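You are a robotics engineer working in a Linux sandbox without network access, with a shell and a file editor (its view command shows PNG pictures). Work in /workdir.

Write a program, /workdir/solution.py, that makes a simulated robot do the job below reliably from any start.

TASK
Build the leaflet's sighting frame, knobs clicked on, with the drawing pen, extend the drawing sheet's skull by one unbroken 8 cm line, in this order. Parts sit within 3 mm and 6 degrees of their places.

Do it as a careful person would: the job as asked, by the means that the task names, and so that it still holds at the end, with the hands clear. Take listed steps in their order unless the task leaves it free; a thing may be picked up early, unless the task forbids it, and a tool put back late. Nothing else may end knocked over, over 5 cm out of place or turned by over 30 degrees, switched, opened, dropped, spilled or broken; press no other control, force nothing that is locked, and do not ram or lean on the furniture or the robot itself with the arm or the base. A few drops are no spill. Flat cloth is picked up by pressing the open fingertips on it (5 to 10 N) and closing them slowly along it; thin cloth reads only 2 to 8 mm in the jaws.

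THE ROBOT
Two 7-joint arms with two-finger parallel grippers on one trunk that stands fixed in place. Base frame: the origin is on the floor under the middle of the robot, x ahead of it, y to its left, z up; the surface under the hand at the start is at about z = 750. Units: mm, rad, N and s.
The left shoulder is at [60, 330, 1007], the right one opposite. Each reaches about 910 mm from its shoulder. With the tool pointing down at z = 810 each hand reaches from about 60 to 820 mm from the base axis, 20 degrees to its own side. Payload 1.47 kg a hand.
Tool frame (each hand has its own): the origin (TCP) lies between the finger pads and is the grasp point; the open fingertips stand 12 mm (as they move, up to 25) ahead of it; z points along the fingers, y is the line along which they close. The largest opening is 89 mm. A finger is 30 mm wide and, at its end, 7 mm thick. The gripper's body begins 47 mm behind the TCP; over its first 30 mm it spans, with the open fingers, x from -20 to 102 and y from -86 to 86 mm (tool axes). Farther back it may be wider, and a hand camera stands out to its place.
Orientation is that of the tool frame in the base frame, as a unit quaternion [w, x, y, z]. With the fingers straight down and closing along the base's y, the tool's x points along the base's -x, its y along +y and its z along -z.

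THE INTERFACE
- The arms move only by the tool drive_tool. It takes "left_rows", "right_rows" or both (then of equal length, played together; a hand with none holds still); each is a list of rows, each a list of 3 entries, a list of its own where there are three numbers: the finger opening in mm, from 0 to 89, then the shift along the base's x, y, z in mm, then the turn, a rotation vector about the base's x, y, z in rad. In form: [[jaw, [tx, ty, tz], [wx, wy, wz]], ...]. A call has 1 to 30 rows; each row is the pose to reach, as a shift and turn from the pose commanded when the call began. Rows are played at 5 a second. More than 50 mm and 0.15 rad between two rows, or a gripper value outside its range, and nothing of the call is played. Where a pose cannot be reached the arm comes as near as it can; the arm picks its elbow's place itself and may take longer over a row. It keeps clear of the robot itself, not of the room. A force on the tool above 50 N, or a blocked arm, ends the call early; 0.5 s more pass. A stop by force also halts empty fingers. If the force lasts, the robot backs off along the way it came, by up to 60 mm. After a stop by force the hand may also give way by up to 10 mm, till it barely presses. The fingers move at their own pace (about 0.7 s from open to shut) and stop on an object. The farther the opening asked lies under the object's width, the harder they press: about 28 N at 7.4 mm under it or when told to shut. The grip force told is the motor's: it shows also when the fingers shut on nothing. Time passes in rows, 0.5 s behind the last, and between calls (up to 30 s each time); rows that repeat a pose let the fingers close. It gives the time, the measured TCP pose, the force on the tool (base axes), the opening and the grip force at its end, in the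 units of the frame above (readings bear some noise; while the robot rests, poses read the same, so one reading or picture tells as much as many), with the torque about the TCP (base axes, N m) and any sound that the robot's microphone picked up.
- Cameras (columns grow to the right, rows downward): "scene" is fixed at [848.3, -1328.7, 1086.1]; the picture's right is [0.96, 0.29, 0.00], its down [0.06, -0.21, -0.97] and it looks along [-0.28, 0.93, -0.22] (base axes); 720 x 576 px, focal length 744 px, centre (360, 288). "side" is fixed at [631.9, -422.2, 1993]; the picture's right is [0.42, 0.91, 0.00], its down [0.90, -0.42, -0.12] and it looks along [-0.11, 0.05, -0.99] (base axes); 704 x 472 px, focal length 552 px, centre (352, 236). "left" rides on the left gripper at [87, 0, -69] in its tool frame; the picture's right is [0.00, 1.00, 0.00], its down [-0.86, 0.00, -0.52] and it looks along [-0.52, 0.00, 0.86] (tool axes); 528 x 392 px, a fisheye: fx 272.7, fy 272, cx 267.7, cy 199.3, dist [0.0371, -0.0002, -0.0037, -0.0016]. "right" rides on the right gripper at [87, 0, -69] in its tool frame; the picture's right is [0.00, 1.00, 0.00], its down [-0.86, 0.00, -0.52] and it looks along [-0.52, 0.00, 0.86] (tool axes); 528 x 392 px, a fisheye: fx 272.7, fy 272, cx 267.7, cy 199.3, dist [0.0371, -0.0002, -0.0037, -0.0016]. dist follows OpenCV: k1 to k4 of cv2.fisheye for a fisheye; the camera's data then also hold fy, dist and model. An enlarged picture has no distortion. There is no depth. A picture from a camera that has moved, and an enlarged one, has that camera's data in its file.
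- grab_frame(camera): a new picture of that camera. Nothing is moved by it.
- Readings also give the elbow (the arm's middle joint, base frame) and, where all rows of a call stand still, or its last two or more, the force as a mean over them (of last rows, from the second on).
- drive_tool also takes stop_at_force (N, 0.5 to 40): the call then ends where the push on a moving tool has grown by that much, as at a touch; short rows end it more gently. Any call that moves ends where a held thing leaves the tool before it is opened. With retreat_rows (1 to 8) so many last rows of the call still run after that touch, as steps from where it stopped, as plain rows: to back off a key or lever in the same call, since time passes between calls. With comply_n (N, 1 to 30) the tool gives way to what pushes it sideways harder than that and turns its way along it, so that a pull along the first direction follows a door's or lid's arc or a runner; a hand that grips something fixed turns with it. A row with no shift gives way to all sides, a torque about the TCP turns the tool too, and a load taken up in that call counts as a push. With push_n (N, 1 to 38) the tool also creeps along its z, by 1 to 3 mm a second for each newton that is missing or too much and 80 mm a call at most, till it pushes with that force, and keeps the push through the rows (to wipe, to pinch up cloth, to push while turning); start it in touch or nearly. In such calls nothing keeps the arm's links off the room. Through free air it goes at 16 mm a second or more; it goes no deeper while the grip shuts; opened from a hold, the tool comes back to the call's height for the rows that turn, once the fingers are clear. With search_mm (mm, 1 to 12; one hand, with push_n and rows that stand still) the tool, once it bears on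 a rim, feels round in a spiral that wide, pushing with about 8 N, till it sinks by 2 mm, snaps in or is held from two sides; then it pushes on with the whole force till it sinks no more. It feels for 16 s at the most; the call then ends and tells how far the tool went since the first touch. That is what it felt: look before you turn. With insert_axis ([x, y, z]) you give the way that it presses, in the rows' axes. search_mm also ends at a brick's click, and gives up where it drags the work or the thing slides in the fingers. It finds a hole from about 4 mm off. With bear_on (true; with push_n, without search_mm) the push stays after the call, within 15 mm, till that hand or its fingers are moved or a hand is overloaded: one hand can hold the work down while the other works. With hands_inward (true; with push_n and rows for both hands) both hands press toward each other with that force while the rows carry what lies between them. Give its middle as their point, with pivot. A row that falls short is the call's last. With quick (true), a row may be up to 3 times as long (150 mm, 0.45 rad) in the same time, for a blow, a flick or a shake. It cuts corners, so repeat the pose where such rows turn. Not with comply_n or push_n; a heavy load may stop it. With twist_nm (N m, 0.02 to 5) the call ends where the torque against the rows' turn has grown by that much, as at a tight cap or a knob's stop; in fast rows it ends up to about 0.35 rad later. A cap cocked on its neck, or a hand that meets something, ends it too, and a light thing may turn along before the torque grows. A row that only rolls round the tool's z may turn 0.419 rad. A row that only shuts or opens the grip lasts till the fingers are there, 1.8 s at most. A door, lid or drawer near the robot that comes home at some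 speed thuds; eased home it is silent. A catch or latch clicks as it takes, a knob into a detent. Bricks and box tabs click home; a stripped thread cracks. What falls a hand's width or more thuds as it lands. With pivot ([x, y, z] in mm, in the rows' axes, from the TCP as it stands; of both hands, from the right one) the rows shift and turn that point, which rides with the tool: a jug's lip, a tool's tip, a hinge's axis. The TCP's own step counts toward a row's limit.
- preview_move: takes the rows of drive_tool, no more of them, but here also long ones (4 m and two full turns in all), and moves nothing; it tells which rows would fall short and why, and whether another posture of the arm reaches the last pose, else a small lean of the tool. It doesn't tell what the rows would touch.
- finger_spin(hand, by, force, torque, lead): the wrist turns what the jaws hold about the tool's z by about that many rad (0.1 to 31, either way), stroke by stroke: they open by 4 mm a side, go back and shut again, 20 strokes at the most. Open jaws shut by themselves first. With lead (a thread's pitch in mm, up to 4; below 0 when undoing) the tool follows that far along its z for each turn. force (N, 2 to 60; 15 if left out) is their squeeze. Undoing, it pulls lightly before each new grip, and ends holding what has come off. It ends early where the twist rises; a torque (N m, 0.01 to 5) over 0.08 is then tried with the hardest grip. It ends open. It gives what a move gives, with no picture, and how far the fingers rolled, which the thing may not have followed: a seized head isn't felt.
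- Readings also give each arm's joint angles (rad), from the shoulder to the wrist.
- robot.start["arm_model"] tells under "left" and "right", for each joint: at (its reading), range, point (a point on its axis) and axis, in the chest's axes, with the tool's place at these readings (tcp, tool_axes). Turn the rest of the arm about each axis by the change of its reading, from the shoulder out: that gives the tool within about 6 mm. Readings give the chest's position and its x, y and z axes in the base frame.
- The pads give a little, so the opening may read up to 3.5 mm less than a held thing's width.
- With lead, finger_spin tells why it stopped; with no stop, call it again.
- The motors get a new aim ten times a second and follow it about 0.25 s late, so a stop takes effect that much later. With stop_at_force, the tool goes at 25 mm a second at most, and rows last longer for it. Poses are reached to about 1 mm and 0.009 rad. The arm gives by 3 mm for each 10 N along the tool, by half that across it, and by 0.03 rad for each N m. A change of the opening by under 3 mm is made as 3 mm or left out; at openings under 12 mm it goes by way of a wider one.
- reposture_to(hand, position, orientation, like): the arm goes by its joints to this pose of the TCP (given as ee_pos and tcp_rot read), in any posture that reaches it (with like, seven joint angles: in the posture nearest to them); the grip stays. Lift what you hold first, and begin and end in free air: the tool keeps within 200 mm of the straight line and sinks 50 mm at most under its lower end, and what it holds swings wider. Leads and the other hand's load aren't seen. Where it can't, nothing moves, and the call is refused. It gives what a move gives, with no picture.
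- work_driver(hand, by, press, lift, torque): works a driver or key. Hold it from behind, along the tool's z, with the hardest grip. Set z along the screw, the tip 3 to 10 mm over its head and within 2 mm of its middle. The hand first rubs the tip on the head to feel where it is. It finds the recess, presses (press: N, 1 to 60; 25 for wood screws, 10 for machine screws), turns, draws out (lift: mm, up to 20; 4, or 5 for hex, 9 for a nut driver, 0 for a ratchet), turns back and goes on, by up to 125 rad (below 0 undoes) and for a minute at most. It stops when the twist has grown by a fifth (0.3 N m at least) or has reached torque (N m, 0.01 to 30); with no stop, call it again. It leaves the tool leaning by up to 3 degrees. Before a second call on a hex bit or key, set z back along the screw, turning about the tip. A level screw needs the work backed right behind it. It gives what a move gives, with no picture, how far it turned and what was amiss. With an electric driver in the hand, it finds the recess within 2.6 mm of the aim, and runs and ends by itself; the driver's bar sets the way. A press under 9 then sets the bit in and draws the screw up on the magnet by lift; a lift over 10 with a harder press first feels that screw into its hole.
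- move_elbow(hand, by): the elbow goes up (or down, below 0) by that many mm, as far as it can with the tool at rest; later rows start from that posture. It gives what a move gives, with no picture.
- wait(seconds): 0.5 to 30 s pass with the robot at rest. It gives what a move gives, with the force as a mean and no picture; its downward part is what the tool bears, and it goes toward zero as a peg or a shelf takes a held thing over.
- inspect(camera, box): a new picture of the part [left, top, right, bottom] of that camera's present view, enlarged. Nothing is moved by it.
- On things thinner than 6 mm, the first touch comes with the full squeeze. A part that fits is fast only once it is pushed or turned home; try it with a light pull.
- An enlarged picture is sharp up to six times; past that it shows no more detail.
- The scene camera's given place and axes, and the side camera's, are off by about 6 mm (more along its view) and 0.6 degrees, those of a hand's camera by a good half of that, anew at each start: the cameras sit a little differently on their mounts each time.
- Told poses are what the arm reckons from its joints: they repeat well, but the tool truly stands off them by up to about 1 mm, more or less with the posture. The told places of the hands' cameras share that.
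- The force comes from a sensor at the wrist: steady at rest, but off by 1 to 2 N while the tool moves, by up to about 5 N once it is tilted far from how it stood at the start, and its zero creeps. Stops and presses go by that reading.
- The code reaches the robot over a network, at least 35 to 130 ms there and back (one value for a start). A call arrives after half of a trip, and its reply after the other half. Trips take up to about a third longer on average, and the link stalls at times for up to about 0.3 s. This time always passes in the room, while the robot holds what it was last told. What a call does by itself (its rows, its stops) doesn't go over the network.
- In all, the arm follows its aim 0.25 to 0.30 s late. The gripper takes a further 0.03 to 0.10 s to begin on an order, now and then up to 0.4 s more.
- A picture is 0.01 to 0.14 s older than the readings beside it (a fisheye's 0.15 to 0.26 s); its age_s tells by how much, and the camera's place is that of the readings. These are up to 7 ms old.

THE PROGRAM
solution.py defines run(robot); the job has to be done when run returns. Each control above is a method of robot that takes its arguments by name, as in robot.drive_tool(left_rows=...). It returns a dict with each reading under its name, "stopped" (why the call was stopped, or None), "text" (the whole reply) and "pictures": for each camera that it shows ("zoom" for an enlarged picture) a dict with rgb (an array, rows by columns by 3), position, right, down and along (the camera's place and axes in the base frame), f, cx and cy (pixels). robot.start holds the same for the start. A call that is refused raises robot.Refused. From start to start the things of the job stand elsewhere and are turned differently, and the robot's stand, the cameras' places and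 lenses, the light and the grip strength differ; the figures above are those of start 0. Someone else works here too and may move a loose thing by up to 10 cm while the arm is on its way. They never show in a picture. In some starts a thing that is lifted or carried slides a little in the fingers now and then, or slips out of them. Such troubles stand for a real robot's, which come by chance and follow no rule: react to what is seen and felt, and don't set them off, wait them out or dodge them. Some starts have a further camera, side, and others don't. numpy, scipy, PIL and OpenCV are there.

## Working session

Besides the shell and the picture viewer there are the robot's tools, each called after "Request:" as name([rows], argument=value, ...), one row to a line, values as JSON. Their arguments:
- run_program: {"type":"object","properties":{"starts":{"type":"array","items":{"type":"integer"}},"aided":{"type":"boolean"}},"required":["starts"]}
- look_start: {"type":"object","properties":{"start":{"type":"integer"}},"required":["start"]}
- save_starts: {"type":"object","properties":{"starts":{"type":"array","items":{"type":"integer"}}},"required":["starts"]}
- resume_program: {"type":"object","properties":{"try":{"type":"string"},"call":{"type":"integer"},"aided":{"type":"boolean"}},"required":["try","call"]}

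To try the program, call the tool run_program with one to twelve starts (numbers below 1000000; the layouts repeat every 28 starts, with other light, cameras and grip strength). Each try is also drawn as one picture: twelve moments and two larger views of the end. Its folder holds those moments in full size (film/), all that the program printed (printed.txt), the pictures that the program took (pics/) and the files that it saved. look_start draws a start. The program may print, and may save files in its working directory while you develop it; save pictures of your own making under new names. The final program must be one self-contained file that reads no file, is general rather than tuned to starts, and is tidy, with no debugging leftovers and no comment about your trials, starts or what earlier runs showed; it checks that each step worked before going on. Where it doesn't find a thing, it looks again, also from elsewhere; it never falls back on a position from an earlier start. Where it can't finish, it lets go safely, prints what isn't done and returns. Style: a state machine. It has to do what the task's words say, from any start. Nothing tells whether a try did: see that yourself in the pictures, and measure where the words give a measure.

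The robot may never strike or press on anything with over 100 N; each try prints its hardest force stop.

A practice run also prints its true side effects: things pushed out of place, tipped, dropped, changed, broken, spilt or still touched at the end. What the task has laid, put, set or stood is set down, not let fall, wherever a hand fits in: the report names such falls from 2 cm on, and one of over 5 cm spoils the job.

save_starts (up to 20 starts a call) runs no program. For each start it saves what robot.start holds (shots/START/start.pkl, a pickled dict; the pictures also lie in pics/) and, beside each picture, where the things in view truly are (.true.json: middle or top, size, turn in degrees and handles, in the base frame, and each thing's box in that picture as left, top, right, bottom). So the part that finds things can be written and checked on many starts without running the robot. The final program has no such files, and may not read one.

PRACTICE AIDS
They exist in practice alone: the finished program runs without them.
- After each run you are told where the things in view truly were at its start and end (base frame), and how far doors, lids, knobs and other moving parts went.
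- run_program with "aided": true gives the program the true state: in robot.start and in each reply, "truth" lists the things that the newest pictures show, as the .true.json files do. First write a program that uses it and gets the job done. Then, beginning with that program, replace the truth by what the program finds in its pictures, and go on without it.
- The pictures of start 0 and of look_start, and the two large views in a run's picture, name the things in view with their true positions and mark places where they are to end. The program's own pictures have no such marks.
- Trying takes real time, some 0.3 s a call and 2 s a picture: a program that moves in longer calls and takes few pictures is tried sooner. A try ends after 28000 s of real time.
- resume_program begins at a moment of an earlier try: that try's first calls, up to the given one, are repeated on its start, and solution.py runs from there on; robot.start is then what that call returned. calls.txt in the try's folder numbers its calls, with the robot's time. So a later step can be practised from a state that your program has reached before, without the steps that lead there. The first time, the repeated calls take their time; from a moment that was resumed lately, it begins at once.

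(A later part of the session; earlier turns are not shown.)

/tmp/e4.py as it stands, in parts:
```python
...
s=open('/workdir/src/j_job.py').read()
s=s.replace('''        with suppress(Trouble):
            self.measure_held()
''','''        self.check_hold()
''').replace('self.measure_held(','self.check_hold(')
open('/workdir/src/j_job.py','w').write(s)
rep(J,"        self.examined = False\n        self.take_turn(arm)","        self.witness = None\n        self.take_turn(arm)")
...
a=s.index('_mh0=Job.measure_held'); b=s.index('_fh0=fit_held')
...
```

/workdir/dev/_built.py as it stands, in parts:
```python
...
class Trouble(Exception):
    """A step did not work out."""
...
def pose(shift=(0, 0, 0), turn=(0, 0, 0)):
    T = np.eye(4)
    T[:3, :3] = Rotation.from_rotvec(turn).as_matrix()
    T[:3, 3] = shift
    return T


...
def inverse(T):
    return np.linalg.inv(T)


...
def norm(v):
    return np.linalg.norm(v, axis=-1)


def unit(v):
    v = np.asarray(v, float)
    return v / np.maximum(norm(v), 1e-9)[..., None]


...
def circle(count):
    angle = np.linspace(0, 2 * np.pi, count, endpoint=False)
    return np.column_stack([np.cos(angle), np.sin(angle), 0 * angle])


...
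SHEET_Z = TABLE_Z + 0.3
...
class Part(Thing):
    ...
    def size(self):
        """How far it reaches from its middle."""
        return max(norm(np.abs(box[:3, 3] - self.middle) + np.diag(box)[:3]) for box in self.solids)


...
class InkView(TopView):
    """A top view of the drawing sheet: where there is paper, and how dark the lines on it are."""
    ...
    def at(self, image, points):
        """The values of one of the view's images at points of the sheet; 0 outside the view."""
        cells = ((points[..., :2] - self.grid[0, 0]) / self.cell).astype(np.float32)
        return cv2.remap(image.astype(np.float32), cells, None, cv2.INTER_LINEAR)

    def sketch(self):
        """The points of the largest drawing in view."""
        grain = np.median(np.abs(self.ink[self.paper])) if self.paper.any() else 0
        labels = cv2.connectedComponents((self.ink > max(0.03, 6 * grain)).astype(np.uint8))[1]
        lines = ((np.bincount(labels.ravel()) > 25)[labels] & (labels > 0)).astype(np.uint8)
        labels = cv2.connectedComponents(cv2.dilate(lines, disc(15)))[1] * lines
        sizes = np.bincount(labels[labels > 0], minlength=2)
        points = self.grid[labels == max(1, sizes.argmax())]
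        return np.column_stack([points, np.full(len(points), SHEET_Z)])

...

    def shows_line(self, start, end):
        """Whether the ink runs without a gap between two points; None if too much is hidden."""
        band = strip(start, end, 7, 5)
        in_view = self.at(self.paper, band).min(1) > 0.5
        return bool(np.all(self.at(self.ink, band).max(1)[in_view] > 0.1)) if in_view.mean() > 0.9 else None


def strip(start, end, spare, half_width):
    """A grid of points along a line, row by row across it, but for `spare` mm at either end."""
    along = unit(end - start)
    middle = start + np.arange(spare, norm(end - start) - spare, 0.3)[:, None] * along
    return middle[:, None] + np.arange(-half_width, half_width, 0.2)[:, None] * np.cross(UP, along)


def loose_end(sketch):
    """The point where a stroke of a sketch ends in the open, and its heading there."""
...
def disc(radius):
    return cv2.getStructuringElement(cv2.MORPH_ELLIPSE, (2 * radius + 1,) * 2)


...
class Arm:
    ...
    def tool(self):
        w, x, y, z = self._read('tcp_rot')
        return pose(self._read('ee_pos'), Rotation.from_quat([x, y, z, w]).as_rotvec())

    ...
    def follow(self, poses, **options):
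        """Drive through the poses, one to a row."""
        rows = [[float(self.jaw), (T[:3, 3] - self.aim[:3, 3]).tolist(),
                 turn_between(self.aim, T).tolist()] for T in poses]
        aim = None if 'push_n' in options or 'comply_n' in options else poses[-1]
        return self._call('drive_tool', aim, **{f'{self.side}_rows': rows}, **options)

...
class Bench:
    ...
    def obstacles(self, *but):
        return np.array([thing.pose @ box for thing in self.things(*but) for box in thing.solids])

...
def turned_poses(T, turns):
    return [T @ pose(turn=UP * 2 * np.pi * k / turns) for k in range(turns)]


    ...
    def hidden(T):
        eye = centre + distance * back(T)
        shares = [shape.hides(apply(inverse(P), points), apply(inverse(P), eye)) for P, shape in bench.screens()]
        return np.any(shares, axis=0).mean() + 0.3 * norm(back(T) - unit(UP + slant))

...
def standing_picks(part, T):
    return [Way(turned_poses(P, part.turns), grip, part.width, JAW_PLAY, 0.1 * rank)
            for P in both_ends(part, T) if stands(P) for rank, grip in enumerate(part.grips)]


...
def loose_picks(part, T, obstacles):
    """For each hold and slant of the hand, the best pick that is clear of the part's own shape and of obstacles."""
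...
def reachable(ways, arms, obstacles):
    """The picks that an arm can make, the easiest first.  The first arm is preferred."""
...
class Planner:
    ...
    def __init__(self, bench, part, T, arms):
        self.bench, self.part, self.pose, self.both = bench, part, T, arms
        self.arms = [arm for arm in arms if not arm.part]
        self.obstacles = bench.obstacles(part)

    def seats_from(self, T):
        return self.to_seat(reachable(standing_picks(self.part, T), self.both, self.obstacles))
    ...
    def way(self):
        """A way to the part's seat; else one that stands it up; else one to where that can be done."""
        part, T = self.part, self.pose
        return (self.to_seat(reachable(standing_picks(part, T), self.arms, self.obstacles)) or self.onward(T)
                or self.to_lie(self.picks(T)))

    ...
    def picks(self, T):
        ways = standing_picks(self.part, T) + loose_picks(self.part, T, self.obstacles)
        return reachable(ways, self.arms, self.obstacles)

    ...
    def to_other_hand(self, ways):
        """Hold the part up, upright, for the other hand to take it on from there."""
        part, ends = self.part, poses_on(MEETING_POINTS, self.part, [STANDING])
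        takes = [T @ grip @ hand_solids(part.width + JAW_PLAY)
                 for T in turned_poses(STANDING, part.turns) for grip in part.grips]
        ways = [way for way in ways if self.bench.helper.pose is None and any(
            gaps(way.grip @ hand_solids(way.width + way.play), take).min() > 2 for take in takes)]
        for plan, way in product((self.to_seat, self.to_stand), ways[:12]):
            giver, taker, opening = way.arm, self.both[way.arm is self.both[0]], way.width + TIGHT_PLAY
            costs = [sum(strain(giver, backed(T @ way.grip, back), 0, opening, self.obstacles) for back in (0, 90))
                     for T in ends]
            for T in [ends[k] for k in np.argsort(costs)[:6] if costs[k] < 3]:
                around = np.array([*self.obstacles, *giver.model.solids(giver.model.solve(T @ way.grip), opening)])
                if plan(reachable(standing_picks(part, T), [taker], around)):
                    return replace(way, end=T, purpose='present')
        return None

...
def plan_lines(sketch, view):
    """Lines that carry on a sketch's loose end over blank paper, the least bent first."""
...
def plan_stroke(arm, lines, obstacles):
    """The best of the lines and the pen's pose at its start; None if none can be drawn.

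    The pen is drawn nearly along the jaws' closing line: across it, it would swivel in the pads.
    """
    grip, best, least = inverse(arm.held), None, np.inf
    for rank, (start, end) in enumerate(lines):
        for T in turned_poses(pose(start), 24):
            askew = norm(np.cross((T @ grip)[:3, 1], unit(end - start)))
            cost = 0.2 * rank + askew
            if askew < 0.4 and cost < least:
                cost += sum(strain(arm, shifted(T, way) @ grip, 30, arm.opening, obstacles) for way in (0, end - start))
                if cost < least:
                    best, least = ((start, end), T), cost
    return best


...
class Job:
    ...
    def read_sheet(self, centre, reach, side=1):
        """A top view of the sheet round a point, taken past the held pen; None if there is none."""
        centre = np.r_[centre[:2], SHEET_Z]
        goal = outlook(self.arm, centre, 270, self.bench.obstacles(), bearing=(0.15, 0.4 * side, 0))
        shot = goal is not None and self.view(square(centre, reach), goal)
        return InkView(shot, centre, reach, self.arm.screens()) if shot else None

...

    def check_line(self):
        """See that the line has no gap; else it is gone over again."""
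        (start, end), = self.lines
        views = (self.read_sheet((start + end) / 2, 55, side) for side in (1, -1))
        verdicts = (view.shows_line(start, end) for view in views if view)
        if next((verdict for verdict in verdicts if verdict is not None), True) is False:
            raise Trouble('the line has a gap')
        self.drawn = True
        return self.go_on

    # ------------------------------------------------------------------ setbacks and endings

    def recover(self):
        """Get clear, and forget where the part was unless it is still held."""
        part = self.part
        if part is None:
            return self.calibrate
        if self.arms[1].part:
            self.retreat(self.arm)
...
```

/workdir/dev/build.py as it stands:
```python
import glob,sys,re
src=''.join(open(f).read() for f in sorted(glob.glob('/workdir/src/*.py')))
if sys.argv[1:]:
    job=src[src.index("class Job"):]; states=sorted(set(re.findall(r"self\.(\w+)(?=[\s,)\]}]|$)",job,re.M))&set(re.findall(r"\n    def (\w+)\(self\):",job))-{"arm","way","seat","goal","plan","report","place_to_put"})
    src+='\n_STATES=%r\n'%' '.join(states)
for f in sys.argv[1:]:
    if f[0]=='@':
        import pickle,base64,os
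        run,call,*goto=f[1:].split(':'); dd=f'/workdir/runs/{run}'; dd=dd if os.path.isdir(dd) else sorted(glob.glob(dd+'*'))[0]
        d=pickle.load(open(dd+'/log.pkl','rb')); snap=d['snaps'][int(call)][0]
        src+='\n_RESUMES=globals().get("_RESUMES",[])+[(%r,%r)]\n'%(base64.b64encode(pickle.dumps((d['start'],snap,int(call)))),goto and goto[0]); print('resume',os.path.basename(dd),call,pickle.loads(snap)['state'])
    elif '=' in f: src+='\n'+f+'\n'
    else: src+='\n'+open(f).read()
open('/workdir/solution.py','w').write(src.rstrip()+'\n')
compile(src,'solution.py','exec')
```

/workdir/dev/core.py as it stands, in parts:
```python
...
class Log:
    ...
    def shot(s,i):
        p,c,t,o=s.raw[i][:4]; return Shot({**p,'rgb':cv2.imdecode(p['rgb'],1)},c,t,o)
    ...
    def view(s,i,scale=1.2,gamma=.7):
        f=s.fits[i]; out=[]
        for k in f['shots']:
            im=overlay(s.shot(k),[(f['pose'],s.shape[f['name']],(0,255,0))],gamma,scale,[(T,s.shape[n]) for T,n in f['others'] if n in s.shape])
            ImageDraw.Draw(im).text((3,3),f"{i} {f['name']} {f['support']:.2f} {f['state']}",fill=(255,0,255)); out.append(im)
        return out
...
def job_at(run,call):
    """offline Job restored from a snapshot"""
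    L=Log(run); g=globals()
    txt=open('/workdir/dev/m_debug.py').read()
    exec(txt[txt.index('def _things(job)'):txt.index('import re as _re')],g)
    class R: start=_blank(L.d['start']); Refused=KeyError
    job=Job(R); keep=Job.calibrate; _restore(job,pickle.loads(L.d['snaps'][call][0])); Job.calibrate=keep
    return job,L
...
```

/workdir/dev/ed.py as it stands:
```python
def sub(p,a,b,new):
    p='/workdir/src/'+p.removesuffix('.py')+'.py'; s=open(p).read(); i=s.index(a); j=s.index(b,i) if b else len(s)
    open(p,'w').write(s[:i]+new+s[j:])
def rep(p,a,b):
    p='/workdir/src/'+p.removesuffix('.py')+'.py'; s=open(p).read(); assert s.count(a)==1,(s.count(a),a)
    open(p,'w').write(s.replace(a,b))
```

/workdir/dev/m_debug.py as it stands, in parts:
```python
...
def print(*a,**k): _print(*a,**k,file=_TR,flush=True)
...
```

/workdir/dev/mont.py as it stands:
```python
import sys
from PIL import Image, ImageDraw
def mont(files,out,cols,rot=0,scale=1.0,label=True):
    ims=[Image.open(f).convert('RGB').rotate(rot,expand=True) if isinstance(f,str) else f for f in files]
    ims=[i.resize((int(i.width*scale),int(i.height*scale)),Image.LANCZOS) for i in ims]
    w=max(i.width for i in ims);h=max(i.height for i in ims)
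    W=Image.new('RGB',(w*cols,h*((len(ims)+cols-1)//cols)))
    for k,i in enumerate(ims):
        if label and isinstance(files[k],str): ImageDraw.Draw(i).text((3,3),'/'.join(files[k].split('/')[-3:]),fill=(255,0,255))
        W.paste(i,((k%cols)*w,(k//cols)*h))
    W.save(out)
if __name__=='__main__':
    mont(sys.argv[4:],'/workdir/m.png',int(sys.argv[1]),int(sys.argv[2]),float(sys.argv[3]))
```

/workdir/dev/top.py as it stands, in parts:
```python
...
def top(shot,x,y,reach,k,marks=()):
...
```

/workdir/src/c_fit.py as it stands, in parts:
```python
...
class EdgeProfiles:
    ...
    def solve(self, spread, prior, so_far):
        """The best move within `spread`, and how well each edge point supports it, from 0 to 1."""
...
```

```bash
cd /workdir && export OMP_NUM_THREADS=1 OPENBLAS_NUM_THREADS=1 && cat > /tmp/e8.py <<'EOF'
exec(open('/workdir/dev/ed.py').read())
rep('h_plan','''        self.obstacles = bench.obstacles(part)

    def seats_from''','''        self.around = bench.obstacles(part)                     # in the way of taking it
        self.obstacles = bench.obstacles(part, bench.helper)    # and of putting it down

    def seats_from''')
rep('h_plan','''standing_picks(part, T), self.arms, self.obstacles)) or''','''standing_picks(part, T), self.arms, self.around)) or''')
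rep('h_plan','''loose_picks(self.part, T, self.obstacles)
        return reachable(ways, self.arms, self.obstacles)''','''loose_picks(self.part, T, self.around)
        return reachable(ways, self.arms, self.around)''')
rep('h_plan','''giver.model.solve(T @ way.grip), opening)])''','''giver.model.solve(T @ way.grip), opening + 4)])''')
EOF
python /tmp/e8.py; cat dev/top.py; dev/pq 034_start43 548 574 170;  python - <<'EOF'
exec(open('/workdir/dev/core.py').read())
L=Log('034_start43'); print([(i,r[4],r[5]) for i,r in enumerate(L.raw) if r[5].startswith(('check_line','read_sk'))])
EOF
```

```text
# top.py run x y reach px_per_mm shots...  -> rectified top views (x up, y left)
exec(open('/workdir/dev/core.py').read())
def top(shot,x,y,reach,k,marks=()):
    v=TopView(shot,(x,y),reach,1/k); c,seen=v.colours(SHEET_Z)
    c=np.clip((c/np.percentile(c[seen].mean(1),80)-0.45)/0.6,0,1)*255
    im=np.ascontiguousarray(c.transpose(1,0,2)[::-1,::-1].astype(np.uint8)); n=v.half
    px=lambda X,Y:(int(round(n-(Y-y)*k)),int(round(n-(X-x)*k)))
    for X in range(int(x-reach)//20*20,int(x+reach)+1,20):
        cv2.putText(im,str(X),(0,px(X,0)[1]),0,.35,(255,0,0)); cv2.line(im,(0,px(X,0)[1]),(30,px(X,0)[1]),(255,0,0))
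    for Y in range(int(y-reach)//20*20,int(y+reach)+1,20):
        cv2.putText(im,str(Y),(px(0,Y)[0],10),0,.35,(255,0,0)); cv2.line(im,(px(0,Y)[0],0),(px(0,Y)[0],20),(255,0,0))
    for m in marks: cv2.circle(im,px(*m[:2]),2,(0,160,0),1)
    return Image.fromarray(im)
if __name__=='__main__':
    L=Log(sys.argv[1]); x,y,r,k=map(float,sys.argv[2:6])
    mont([top(L.shot(int(i)),x,y,r,k) for i in sys.argv[6:]],'/workdir/m.png',2)
 == draw drawing pen @550
 fit#160 drawing pen s=0.78/0.4 d=[-0.2 0.6 0.2] r=[-3 -6 2] at=[743.5 -48.1 779.9]
 560 t989 wait l {'seconds': 0.5} -> [729.0 -26.9 846.6] F[0.8 0.4 0.2] w11.5 g27 
 561 t992 drive l n16 j0 [0.0 0.0 -16.0] {sf: 2} -> [729.2 -26.8 837.5] F[0.7 0.4 1.0] w11.5 g28 STOP 13 (left) FORCE 
 563 t994 wait l {'seconds': 0.5} -> [729.4 -27.3 837.5] F[0.2 0.7 3.1] w11.5 g28 
 == check_line drawing pen @565
 !! TROUBLE the line has a gap
 == recover drawing pen @572
 == examine drawing pen @573
 examined#161 s=0.75 v=1.3 tone=0.53 moved=[0.3 -0.2 1.9] swing=9.3 at=[402.6 66.6 1092.5] tilt=63.3 2s true [395.0, 66.0, 1090.0] tilt 63
 fit#162 drawing pen s=0.73/0.4 d=[-0.5 -0.1 1.1] r=[0 1 0] at=[337.8 66.7 1058.6]
[(92, 548, 'read_sketch drawing pen'), (93, 550, 'read_sketch drawing pen'), (95, 572, 'check_line drawing pen'), (115, 668, 'check_line drawing pen')]
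```

```bash
cd /workdir && export OMP_NUM_THREADS=1 && rm -f m.png && python dev/top.py 034_start43 720 -95 90 3.5 93 95 115 && dev/pb 034_start43 556 566 '.' 170 | tail -7
```

```text
 == check_line drawing pen @565
 !! TROUBLE the line has a gap
```

View /workdir/m.png

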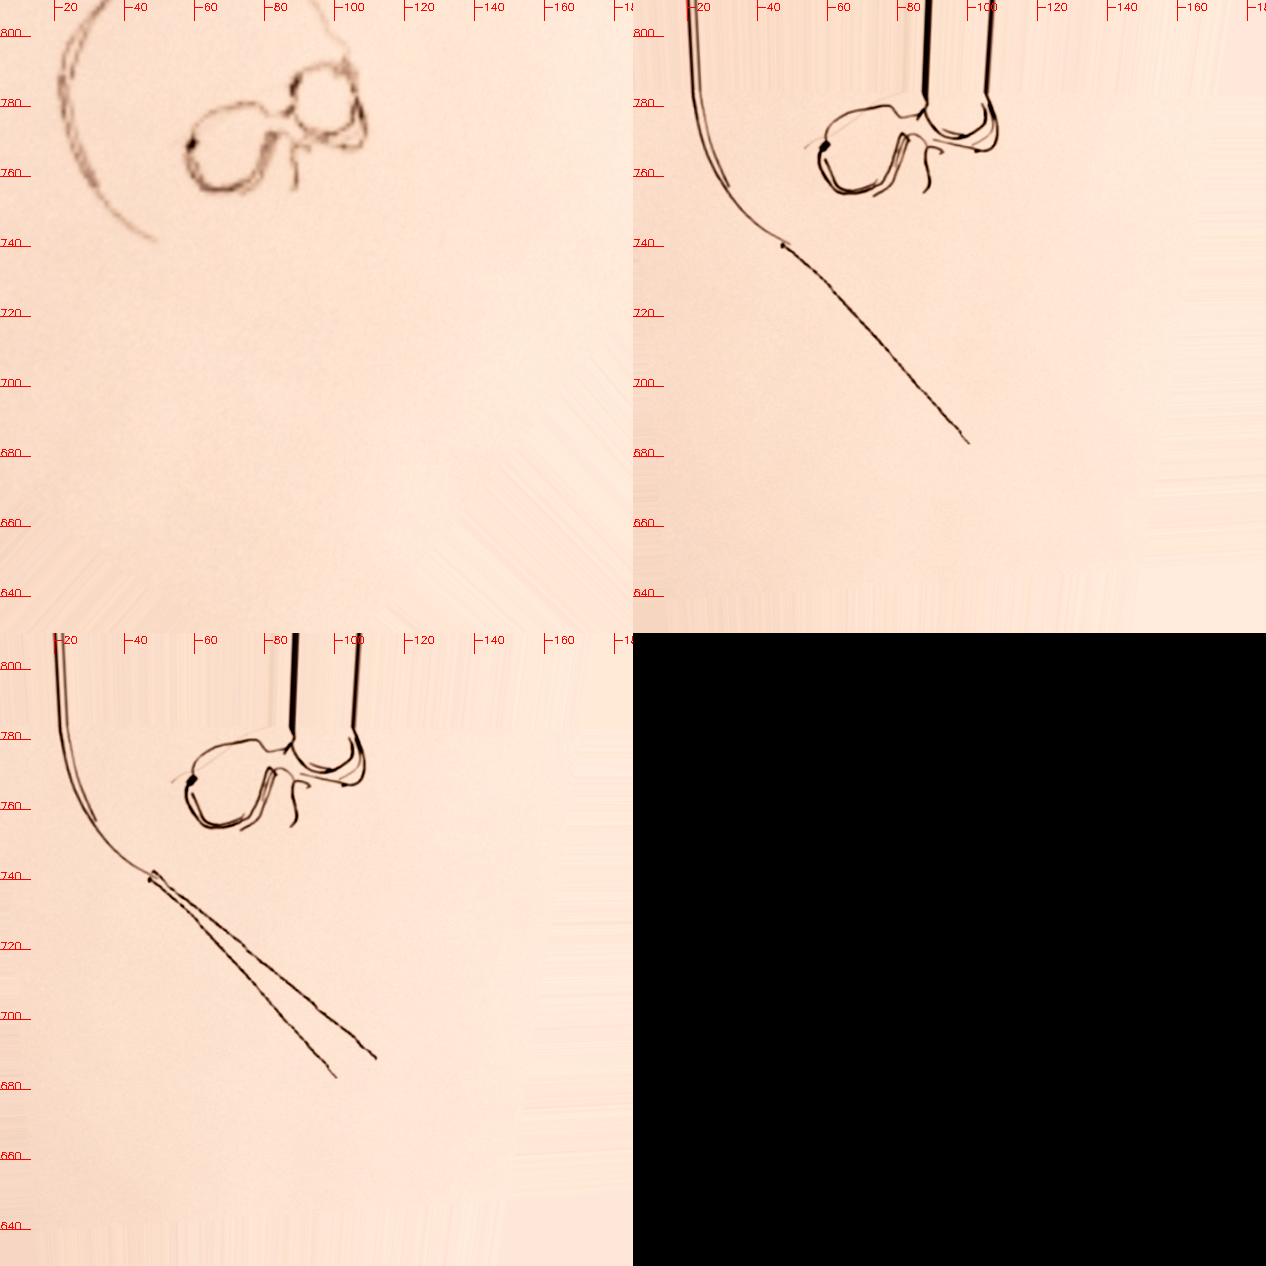

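```bash
cd /workdir && export OMP_NUM_THREADS=1 OPENBLAS_NUM_THREADS=1 && cat > /tmp/e9.py <<'EOF'
exec(open('/workdir/dev/ed.py').read())
sub('e_search','''    def shows_line(self''','''def strip(''','''    def follow(self, start, end):
        """How far toward `end` the ink runs from `start` without a gap; None if too much is hidden."""
        if self.at(self.paper, strip(start, end, 0, 6)).min() < 0.5:
            return None
        ink = self.ink > 0.1
        labels = cv2.connectedComponents(cv2.dilate(ink.astype(np.uint8), disc(1)))[1] * ink
        points = self.grid[ink & np.isin(labels, labels[norm(self.grid - start[:2]) < 7])]
        return max((np.r_[point, SHEET_Z] for point in points), key=lambda point: point @ (end - start), default=start)


''')
sub('j_job','''    def check_line(self''','''    # ------------------------------------------------------------------ setbacks''','''    def check_line(self):
        """See that the ink runs all the way; else the line is taken up where it stops."""
        (start, end), = self.lines
        views = (self.read_sheet((start + end) / 2, 60, side) for side in (1, -1))
        stops = (view.follow(start, end) for view in views if view)
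        stop, heading = next((stop for stop in stops if stop is not None), end), unit(end - start)
        if (end - stop) @ heading > 10:
            self.lines = [(stop - heading, stop + (end - stop) @ heading * heading)]
            raise Trouble('the line stops short')
        self.drawn = True
        return self.go_on

''')
EOF
python /tmp/e9.py && cat > dev/evd.py <<'EOF'
# evd.py runs : the drawn lines
exec(open('/workdir/dev/core.py').read())
for d in sorted(x for r in sys.argv[1:] for x in glob.glob(f'/workdir/runs/{r}*')):
    run=os.path.basename(d)
    if not os.path.exists(d+'/log.pkl'): continue
    L=Log(run)
    for call,sn in L.d['snaps'].items():
        if pickle.loads(sn[0])['state']!='check_line': continue
        job,_=job_at(run,call); (s,e),=job.lines; a=job.arm; h=unit(e-s); out=''
        for i,r in enumerate(L.raw):
            if r[5].startswith('check_line') and call<=r[4]<call+25:
                sh=L.shot(i); v=InkView(sh,(s+e)/2,60,[(sh.tool@a.held,a.part.shape)]); p=v.follow(s,e)
                if p is None: out+=' hidden'; continue
                ink=v.ink>.1; lab=cv2.connectedComponents(cv2.dilate(ink.astype(np.uint8),disc(1)))[1]*ink
                near=v.grid[ink&(norm(v.grid-s[:2])<9)]; w=v.ink[ink&(norm(v.grid-s[:2])<9)]; blob=np.r_[near[cv2.GaussianBlur(v.ink,(0,0),1.5)[ink&(norm(v.grid-s[:2])<9)].argmax()],SHEET_Z]
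                out+=f' | short {(e-p)@h:.1f} aside {np.cross(h,p-s)[2]:.1f} darkest at {(blob-s)@h:.1f} {np.cross(h,blob-s)[2]:.1f} parts {len(set(lab[norm(v.grid-s[:2])<7]))-1}'
        print(run,a.side,'askew %.2f'%np.cross(a.tool[:3,1],h)[2],out,flush=True)
EOF
python dev/evd.py 028 029 03
```

```text
029_start36 left askew 0.14  | short 4.3 aside -5.1 darkest at 5.7 -4.1 parts 2
029_start37 left askew 0.36  | short 0.3 aside -1.1 darkest at 5.0 0.6 parts 1
029_start38 left askew 0.27  | short 1.8 aside 0.3 darkest at 0.2 0.9 parts 1
033_start40 left askew 0.29  | short 0.5 aside -1.6 darkest at 1.5 -0.2 parts 1
034_start43 left askew -0.35  | short 6.4 aside -11.6 darkest at 0.9 -1.8 parts 1
034_start43 left askew 0.35  | short 0.6 aside -0.5 darkest at 1.2 -2.1 parts 1
```

```bash
cd /workdir && export OMP_NUM_THREADS=1 OPENBLAS_NUM_THREADS=1 && cat > dev/vd.py <<'EOF'
# vd.py runs : picture of the drawn lines, with the planned ends marked
exec(open('/workdir/dev/top.py').read().split("if __name__")[0])
ims=[]
for d in sorted(x for r in sys.argv[1:] for x in glob.glob(f'/workdir/runs/{r}*')):
    run=os.path.basename(d)
    if not os.path.exists(d+'/log.pkl'): continue
    L=Log(run); calls=[c for c,sn in L.d['snaps'].items() if pickle.loads(sn[0])['state']=='check_line']
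    if not calls: continue
    job,_=job_at(run,calls[0]); (s,e),=job.lines; i=[i for i,r in enumerate(L.raw) if r[5].startswith('check_line')][-1]
    im=top(L.shot(i),*((s+e)/2)[:2],55,3.4,(s,e)); ImageDraw.Draw(im).text((100,350),run,fill=(255,0,255)); ims.append(im)
mont(ims,'/workdir/m.png',min(5,len(ims)))
EOF
rm -f m.png; python dev/vd.py 029 033; dev/pq 029_start36 380 600 170 | grep -A12 '== draw' | head -20
```

```text
(no output)
```

View /workdir/m.png

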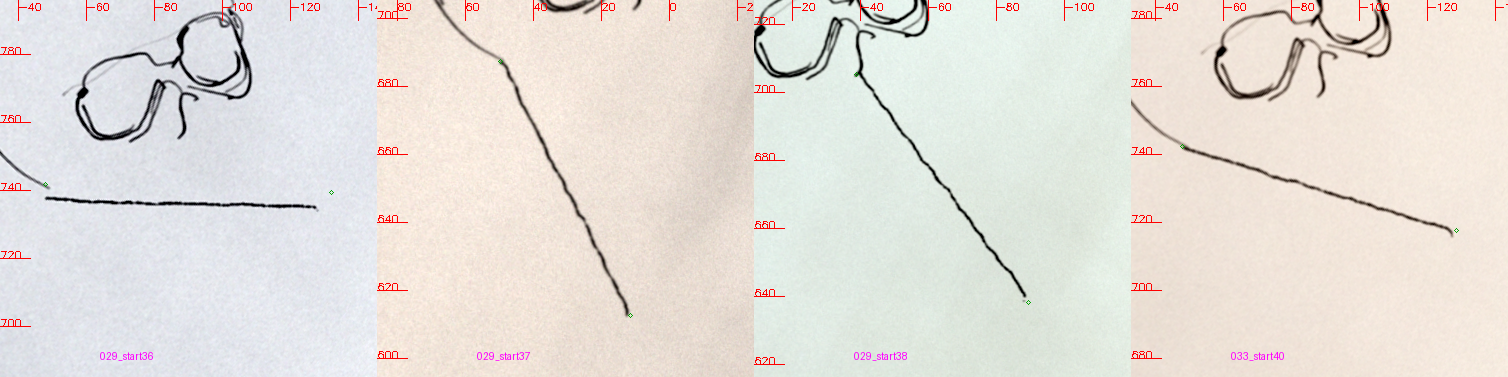

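```bash
cd /workdir && for r in 029_start36 029_start37 029_start38 033_start40; do dev/pl $r | grep -A14 '== draw' | grep -E 'fit#|drive|wait|moved' | cut -c1-140| head -8; echo; done; dev/pl 029_start36 | grep -B28 '== draw' | grep -E 'fit#|held|way|grasp' | cut -c1-150
```

```text
 held moved [0.4 0.2 0.2] r=[-2 -12 2] best=0.30
 329 t503 drive l n3 j0 [0.3 -0.2 -21.3] -> [717.8 -51.1 847.6] F[0.4 -0.5 0.5] w11.6 g28 
 330 t504 wait l {'seconds': 0.5} -> [717.8 -51.1 847.9] F[0.4 -0.5 0.6] w11.6 g28 
 331 t507 drive l n16 j0 [0.0 0.0 -16.0] {sf: 2} -> [718.2 -50.9 838.5] F[0.5 0.1 1.0] w11.6 g28 STOP 13 (left) FORCE 
 332 t508 drive l n1 j0 [-0.4 -0.1 -2.3] -> [718.0 -50.9 838.4] F[0.3 0.0 3.1] w11.6 g28 
 333 t509 wait l {'seconds': 0.5} -> [718.1 -50.9 838.5] F[0.2 0.6 3.2] w11.6 g27 
 334 t516 drive l n30 j0 [-2.1 -84.0 -0.0] -> [715.3 -135.2 837.4] F[0.1 1.5 3.0] w12.0 g28 
 335 t518 drive l n5 j0 [0.0 0.0 30.0] -> [715.3 -134.9 865.9] F[0.2 -0.4 0.4] w11.6 g28 

 held moved [0.7 -0.1 -1.7] r=[0 17 -2] best=0.38
 344 t536 drive l n3 j0 [0.1 -1.9 -22.4] -> [684.9 69.3 841.7] F[2.9 -0.7 -6.1] w11.5 g25 
 345 t538 wait l {'seconds': 0.5} -> [684.9 69.3 841.8] F[3.0 -0.6 -6.2] w11.5 g26 
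 346 t540 drive l n16 j0 [0.0 0.0 -16.0] {sf: 2} -> [685.2 69.0 835.3] F[3.0 -0.7 -5.4] w11.5 g25 STOP 10 (left) FORCE 
 347 t541 drive l n1 j0 [0.1 -0.3 -2.3] -> [685.4 69.0 835.3] F[2.2 -0.1 -2.6] w11.5 g25 
 348 t542 wait l {'seconds': 0.5} -> [685.4 69.0 835.3] F[2.3 0.0 -2.6] w11.5 g25 
 349 t549 drive l n30 j0 [-74.7 -38.3 -0.0] -> [611.7 31.0 835.0] F[4.1 -0.4 -2.6] w11.5 g25 
 350 t550 drive l n5 j0 [0.0 0.0 30.0] -> [610.5 29.7 862.4] F[2.9 -0.5 -6.2] w11.5 g26 

 held moved [1.1 -0.1 -1.7] r=[0 22 -0] best=0.36
 333 t501 drive l n3 j0 [0.5 -1.7 -22.9] -> [698.1 -19.7 844.7] F[0.0 0.6 -0.4] w11.6 g28 
 334 t502 wait l {'seconds': 0.5} -> [698.0 -19.7 844.7] F[0.0 0.4 -0.4] w11.6 g28 
 335 t504 drive l n16 j0 [0.0 0.0 -16.0] {sf: 2} -> [698.1 -19.9 837.9] F[0.2 0.6 0.3] w11.6 g28 STOP 9 (left) FORCE 
 336 t505 drive l n1 j0 [-0.2 -0.2 -2.3] -> [698.3 -20.0 837.8] F[-0.5 1.0 2.6] w11.6 g28 
 337 t506 wait l {'seconds': 0.5} -> [698.4 -20.0 837.8] F[-0.5 1.0 2.8] w11.6 g27 
 338 t512 drive l n30 j0 [-67.2 -50.4 0.0] -> [631.7 -69.8 838.0] F[1.0 1.3 3.0] w11.9 g28 
 339 t514 drive l n5 j0 [0.0 0.0 30.0] -> [630.0 -70.0 865.4] F[0.2 0.5 -0.4] w11.9 g28 

 held moved [0.0 0.0 0.0] r=[-0 0 0] best=0.56
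 1294 t2477 drive l n3 j0 [0.0 0.0 -22.0] -> [719.2 -47.9 848.9] F[-0.2 0.4 0.7] w11.7 g28 {'stops so far': '6, the hardest at 73 N'}
 1295 t2478 wait l {'seconds': 0.5} -> [719.0 -48.0 849.0] F[-0.2 0.5 0.6] w11.7 g28 {'stops so far': '6, the hardest at 73 N'}
 1296 t2481 drive l n16 j0 [0.0 0.0 -16.0] {sf: 2} -> [719.3 -48.5 841.5] F[-0.2 0.1 1.4] w11.7 g28 STOP 11 (left) FORCE {'stops so far': '6
 1297 t2482 drive l n1 j0 [-0.0 0.5 -2.3] -> [719.1 -48.1 841.5] F[-0.2 -0.1 3.5] w11.7 g28 {'stops so far': '6, the hardest at 73 N'}
 1298 t2483 wait l {'seconds': 0.5} -> [719.1 -48.1 841.5] F[-0.1 -0.2 3.4] w11.7 g28 {'stops so far': '6, the hardest at 73 N'}
 1299 t2490 drive l n30 j0 [-24.5 -80.3 -0.0] -> [695.2 -127.0 841.4] F[0.2 1.6 4.5] w11.7 g28 {'stops so far': '6, the hardest at 73 N'}
 1300 t2491 drive l n5 j0 [0.0 0.0 30.0] -> [694.5 -128.2 869.0] F[-0.2 0.0 0.5] w11.7 g28 {'stops so far': '6, the hardest at 73 N'}

 held moved [-0.6 0.0 0.9] r=[-0 5 0] best=0.80
 fit#171 base s=0.52/0.3 d=[0.7 -0.9 -0.3] r=[-0 -0 -4] at=[434.0 -244.2 749.7]
 fit#172 sight rod s=0.72/0.3 d=[0.1 0.3 -0.2] r=[-1 1 -0] at=[384.3 -259.3 753.8]
 fit#173 peep sight s=0.71/1.0 d=[-0.1 -0.3 -0.2] r=[2 3 5] at=[384.2 -259.5 811.8]
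 way draw left cost 3.1 lean 0.60 from [754 -90 754] tilt 88 to [754 -90 750] 0s
 fit#178 drawing pen s=0.81/1.0 d=[0.2 0.2 -0.2] r=[3 0 1] at=[754.2 -89.8 753.4]
 == grasp drawing pen @314
```

```bash
cd /workdir && export OMP_NUM_THREADS=1 OPENBLAS_NUM_THREADS=1 && cat > /tmp/e10.py <<'EOF'
exec(open('/workdir/dev/ed.py').read())
rep('h_plan','for T in turned_poses(pose(start), 24):','for T in turned_poses(pose(start), 48):')
rep('h_plan','cost = 0.2 * rank + askew','cost = 0.1 * rank + 4 * askew')
EOF
python /tmp/e10.py; cat > /tmp/t2.py <<'EOF'
exec(open('/workdir/dev/core.py').read())
ims=[]
for d in sorted(x for r in ('02[6-9]','03') for x in glob.glob(f'/workdir/runs/{r}*')):
    run=os.path.basename(d)
    if not os.path.exists(d+'/log.pkl'): continue
    L=Log(run); calls=[c for c,sn in L.d['snaps'].items() if any(pickle.loads(x)['state']=='draw' for x in sn)]
    ids=[i for i,r in enumerate(L.raw) if r[5].startswith('read_sk')]
    if not calls or not ids: continue
    try: job,_=job_at(run,calls[0])
    except Exception as e: print(run,e); continue
    a=job.arm; sh=L.shot(ids[-1]); c=sh.eye+sh.camera[:3,2]*(SHEET_Z-sh.eye[2])/sh.camera[2,2]
    v=InkView(sh,c,70,[(sh.tool@a.held,a.part.shape)]); sk=v.sketch(); e,h=loose_end(sk); lines=plan_lines(sk,v)
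    st=plan_stroke(a,lines,job.bench.obstacles()); (s,f),T=st
    print(run,len(sk),(e-sk.mean(0)).round(),h.round(2),'bend %.2f'%np.cross(h,unit(f-s))[2],'askew %.2f'%np.cross((T@inverse(a.held))[:3,1],unit(f-s))[2])
    im=np.dstack([np.clip(255-900*v.ink,0,255)]*3).astype(np.uint8); cell=np.rint((sk[:,:2]-v.grid[0,0])/v.cell).astype(int); im[cell[:,1],cell[:,0],0]=255
    cv2.circle(im,tuple(np.rint((e[:2]-v.grid[0,0])/v.cell).astype(int).tolist()),8,(0,160,0)); ims.append(Image.fromarray(im.transpose(1,0,2)[::-1,::-1].copy()))
mont(ims,'/workdir/m.png',4)
EOF
rm -f m.png; python /tmp/t2.py
```

```text
Traceback (most recent call last):
  File "/tmp/t2.py", line 12, in <module>
    v=InkView(sh,c,70,[(sh.tool@a.held,a.part.shape)]); sk=v.sketch(); e,h=loose_end(sk); lines=plan_lines(sk,v)
                                                                           ~~~~~~~~~^^^^
  File "/workdir/dev/_built.py", line 903, in loose_end
    end = max(sketch[::2], key=openness)
ValueError: max() iterable argument is empty
```

View /workdir/m.png

```text
The path /workdir/m.png does not exist. Please provide a valid path.
```

```bash
cd /workdir && export OMP_NUM_THREADS=1 OPENBLAS_NUM_THREADS=1 && python - <<'EOF'
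s=open('/tmp/t2.py').read()
s=s.replace("c=sh.eye+sh.camera[:3,2]*(SHEET_Z-sh.eye[2])/sh.camera[2,2]","P=sh.picture; ray=sh.camera[:3,:3]@[(sh.size[0]/2-P['cx'])/P['f'],(sh.size[1]/2-P['cy'])/P['f'],1]; c=sh.eye+ray*(SHEET_Z-sh.eye[2])/ray[2]")
s=s.replace("sk=v.sketch(); e,h","sk=v.sketch()\n    if not len(sk): print(run,'empty',c); continue\n    e,h")
open('/tmp/t2.py','w').write(s)
EOF
rm -f m.png; python /tmp/t2.py
```

```text
026_start10 6242 [-39.  17.   0.] [-0.54 -0.84 -0.  ] bend -0.84 askew -0.00
026_start13 6219 [-38.  17.   0.] [-0.46 -0.89 -0.  ] bend -0.84 askew -0.04
029_start36 5383 [27. 45.  0.] [-0.76  0.65 -0.  ] bend -0.56 askew -0.00
029_start37 7719 [-41.  17.   0.] [-0.49 -0.87 -0.  ] bend -0.93 askew -0.01
029_start38 3270 [-16.  -3.  -0.] [-0.85 -0.53  0.  ] bend -0.39 askew 0.03
033_start40 4838 [29. 45.  0.] [-0.75  0.67 -0.  ] bend -0.56 askew 0.11
034_start43 4297 [31. 44.  0.] [-0.72  0.7  -0.  ] bend -0.56 askew 0.07
```

View /workdir/m.png

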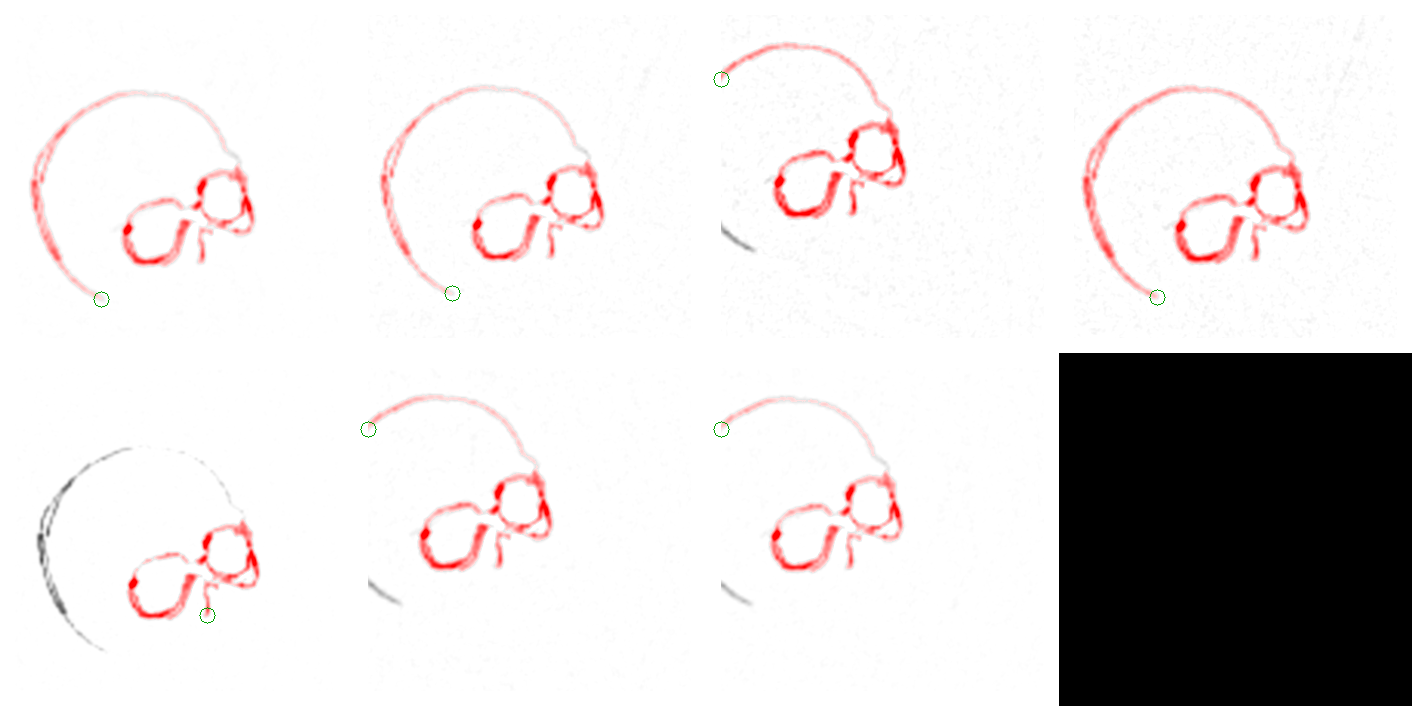

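```bash
cd /workdir && export OMP_NUM_THREADS=1 OPENBLAS_NUM_THREADS=1 && cat > /tmp/e11.py <<'EOF'
exec(open('/workdir/dev/ed.py').read())
rep('e_search','cv2.connectedComponents(cv2.dilate(lines, disc(15)))','cv2.connectedComponents(cv2.dilate(lines, disc(28)))')
EOF
python /tmp/e11.py; python /tmp/t2.py | grep -E 'start(38|37|10)'; python dev/build.py dev/m_debug.py dev/h_hold.py "_PHOLD={'*':0.6}" && echo built
```

```text
026_start10 6242 [-39.  17.   0.] [-0.54 -0.84 -0.  ] bend -0.84 askew -0.00
029_start37 7719 [-41.  17.   0.] [-0.49 -0.87 -0.  ] bend -0.93 askew -0.01
029_start38 4882 [-32.  25.   0.] [-0.69 -0.73 -0.  ] bend -0.39 askew 0.02
built
```

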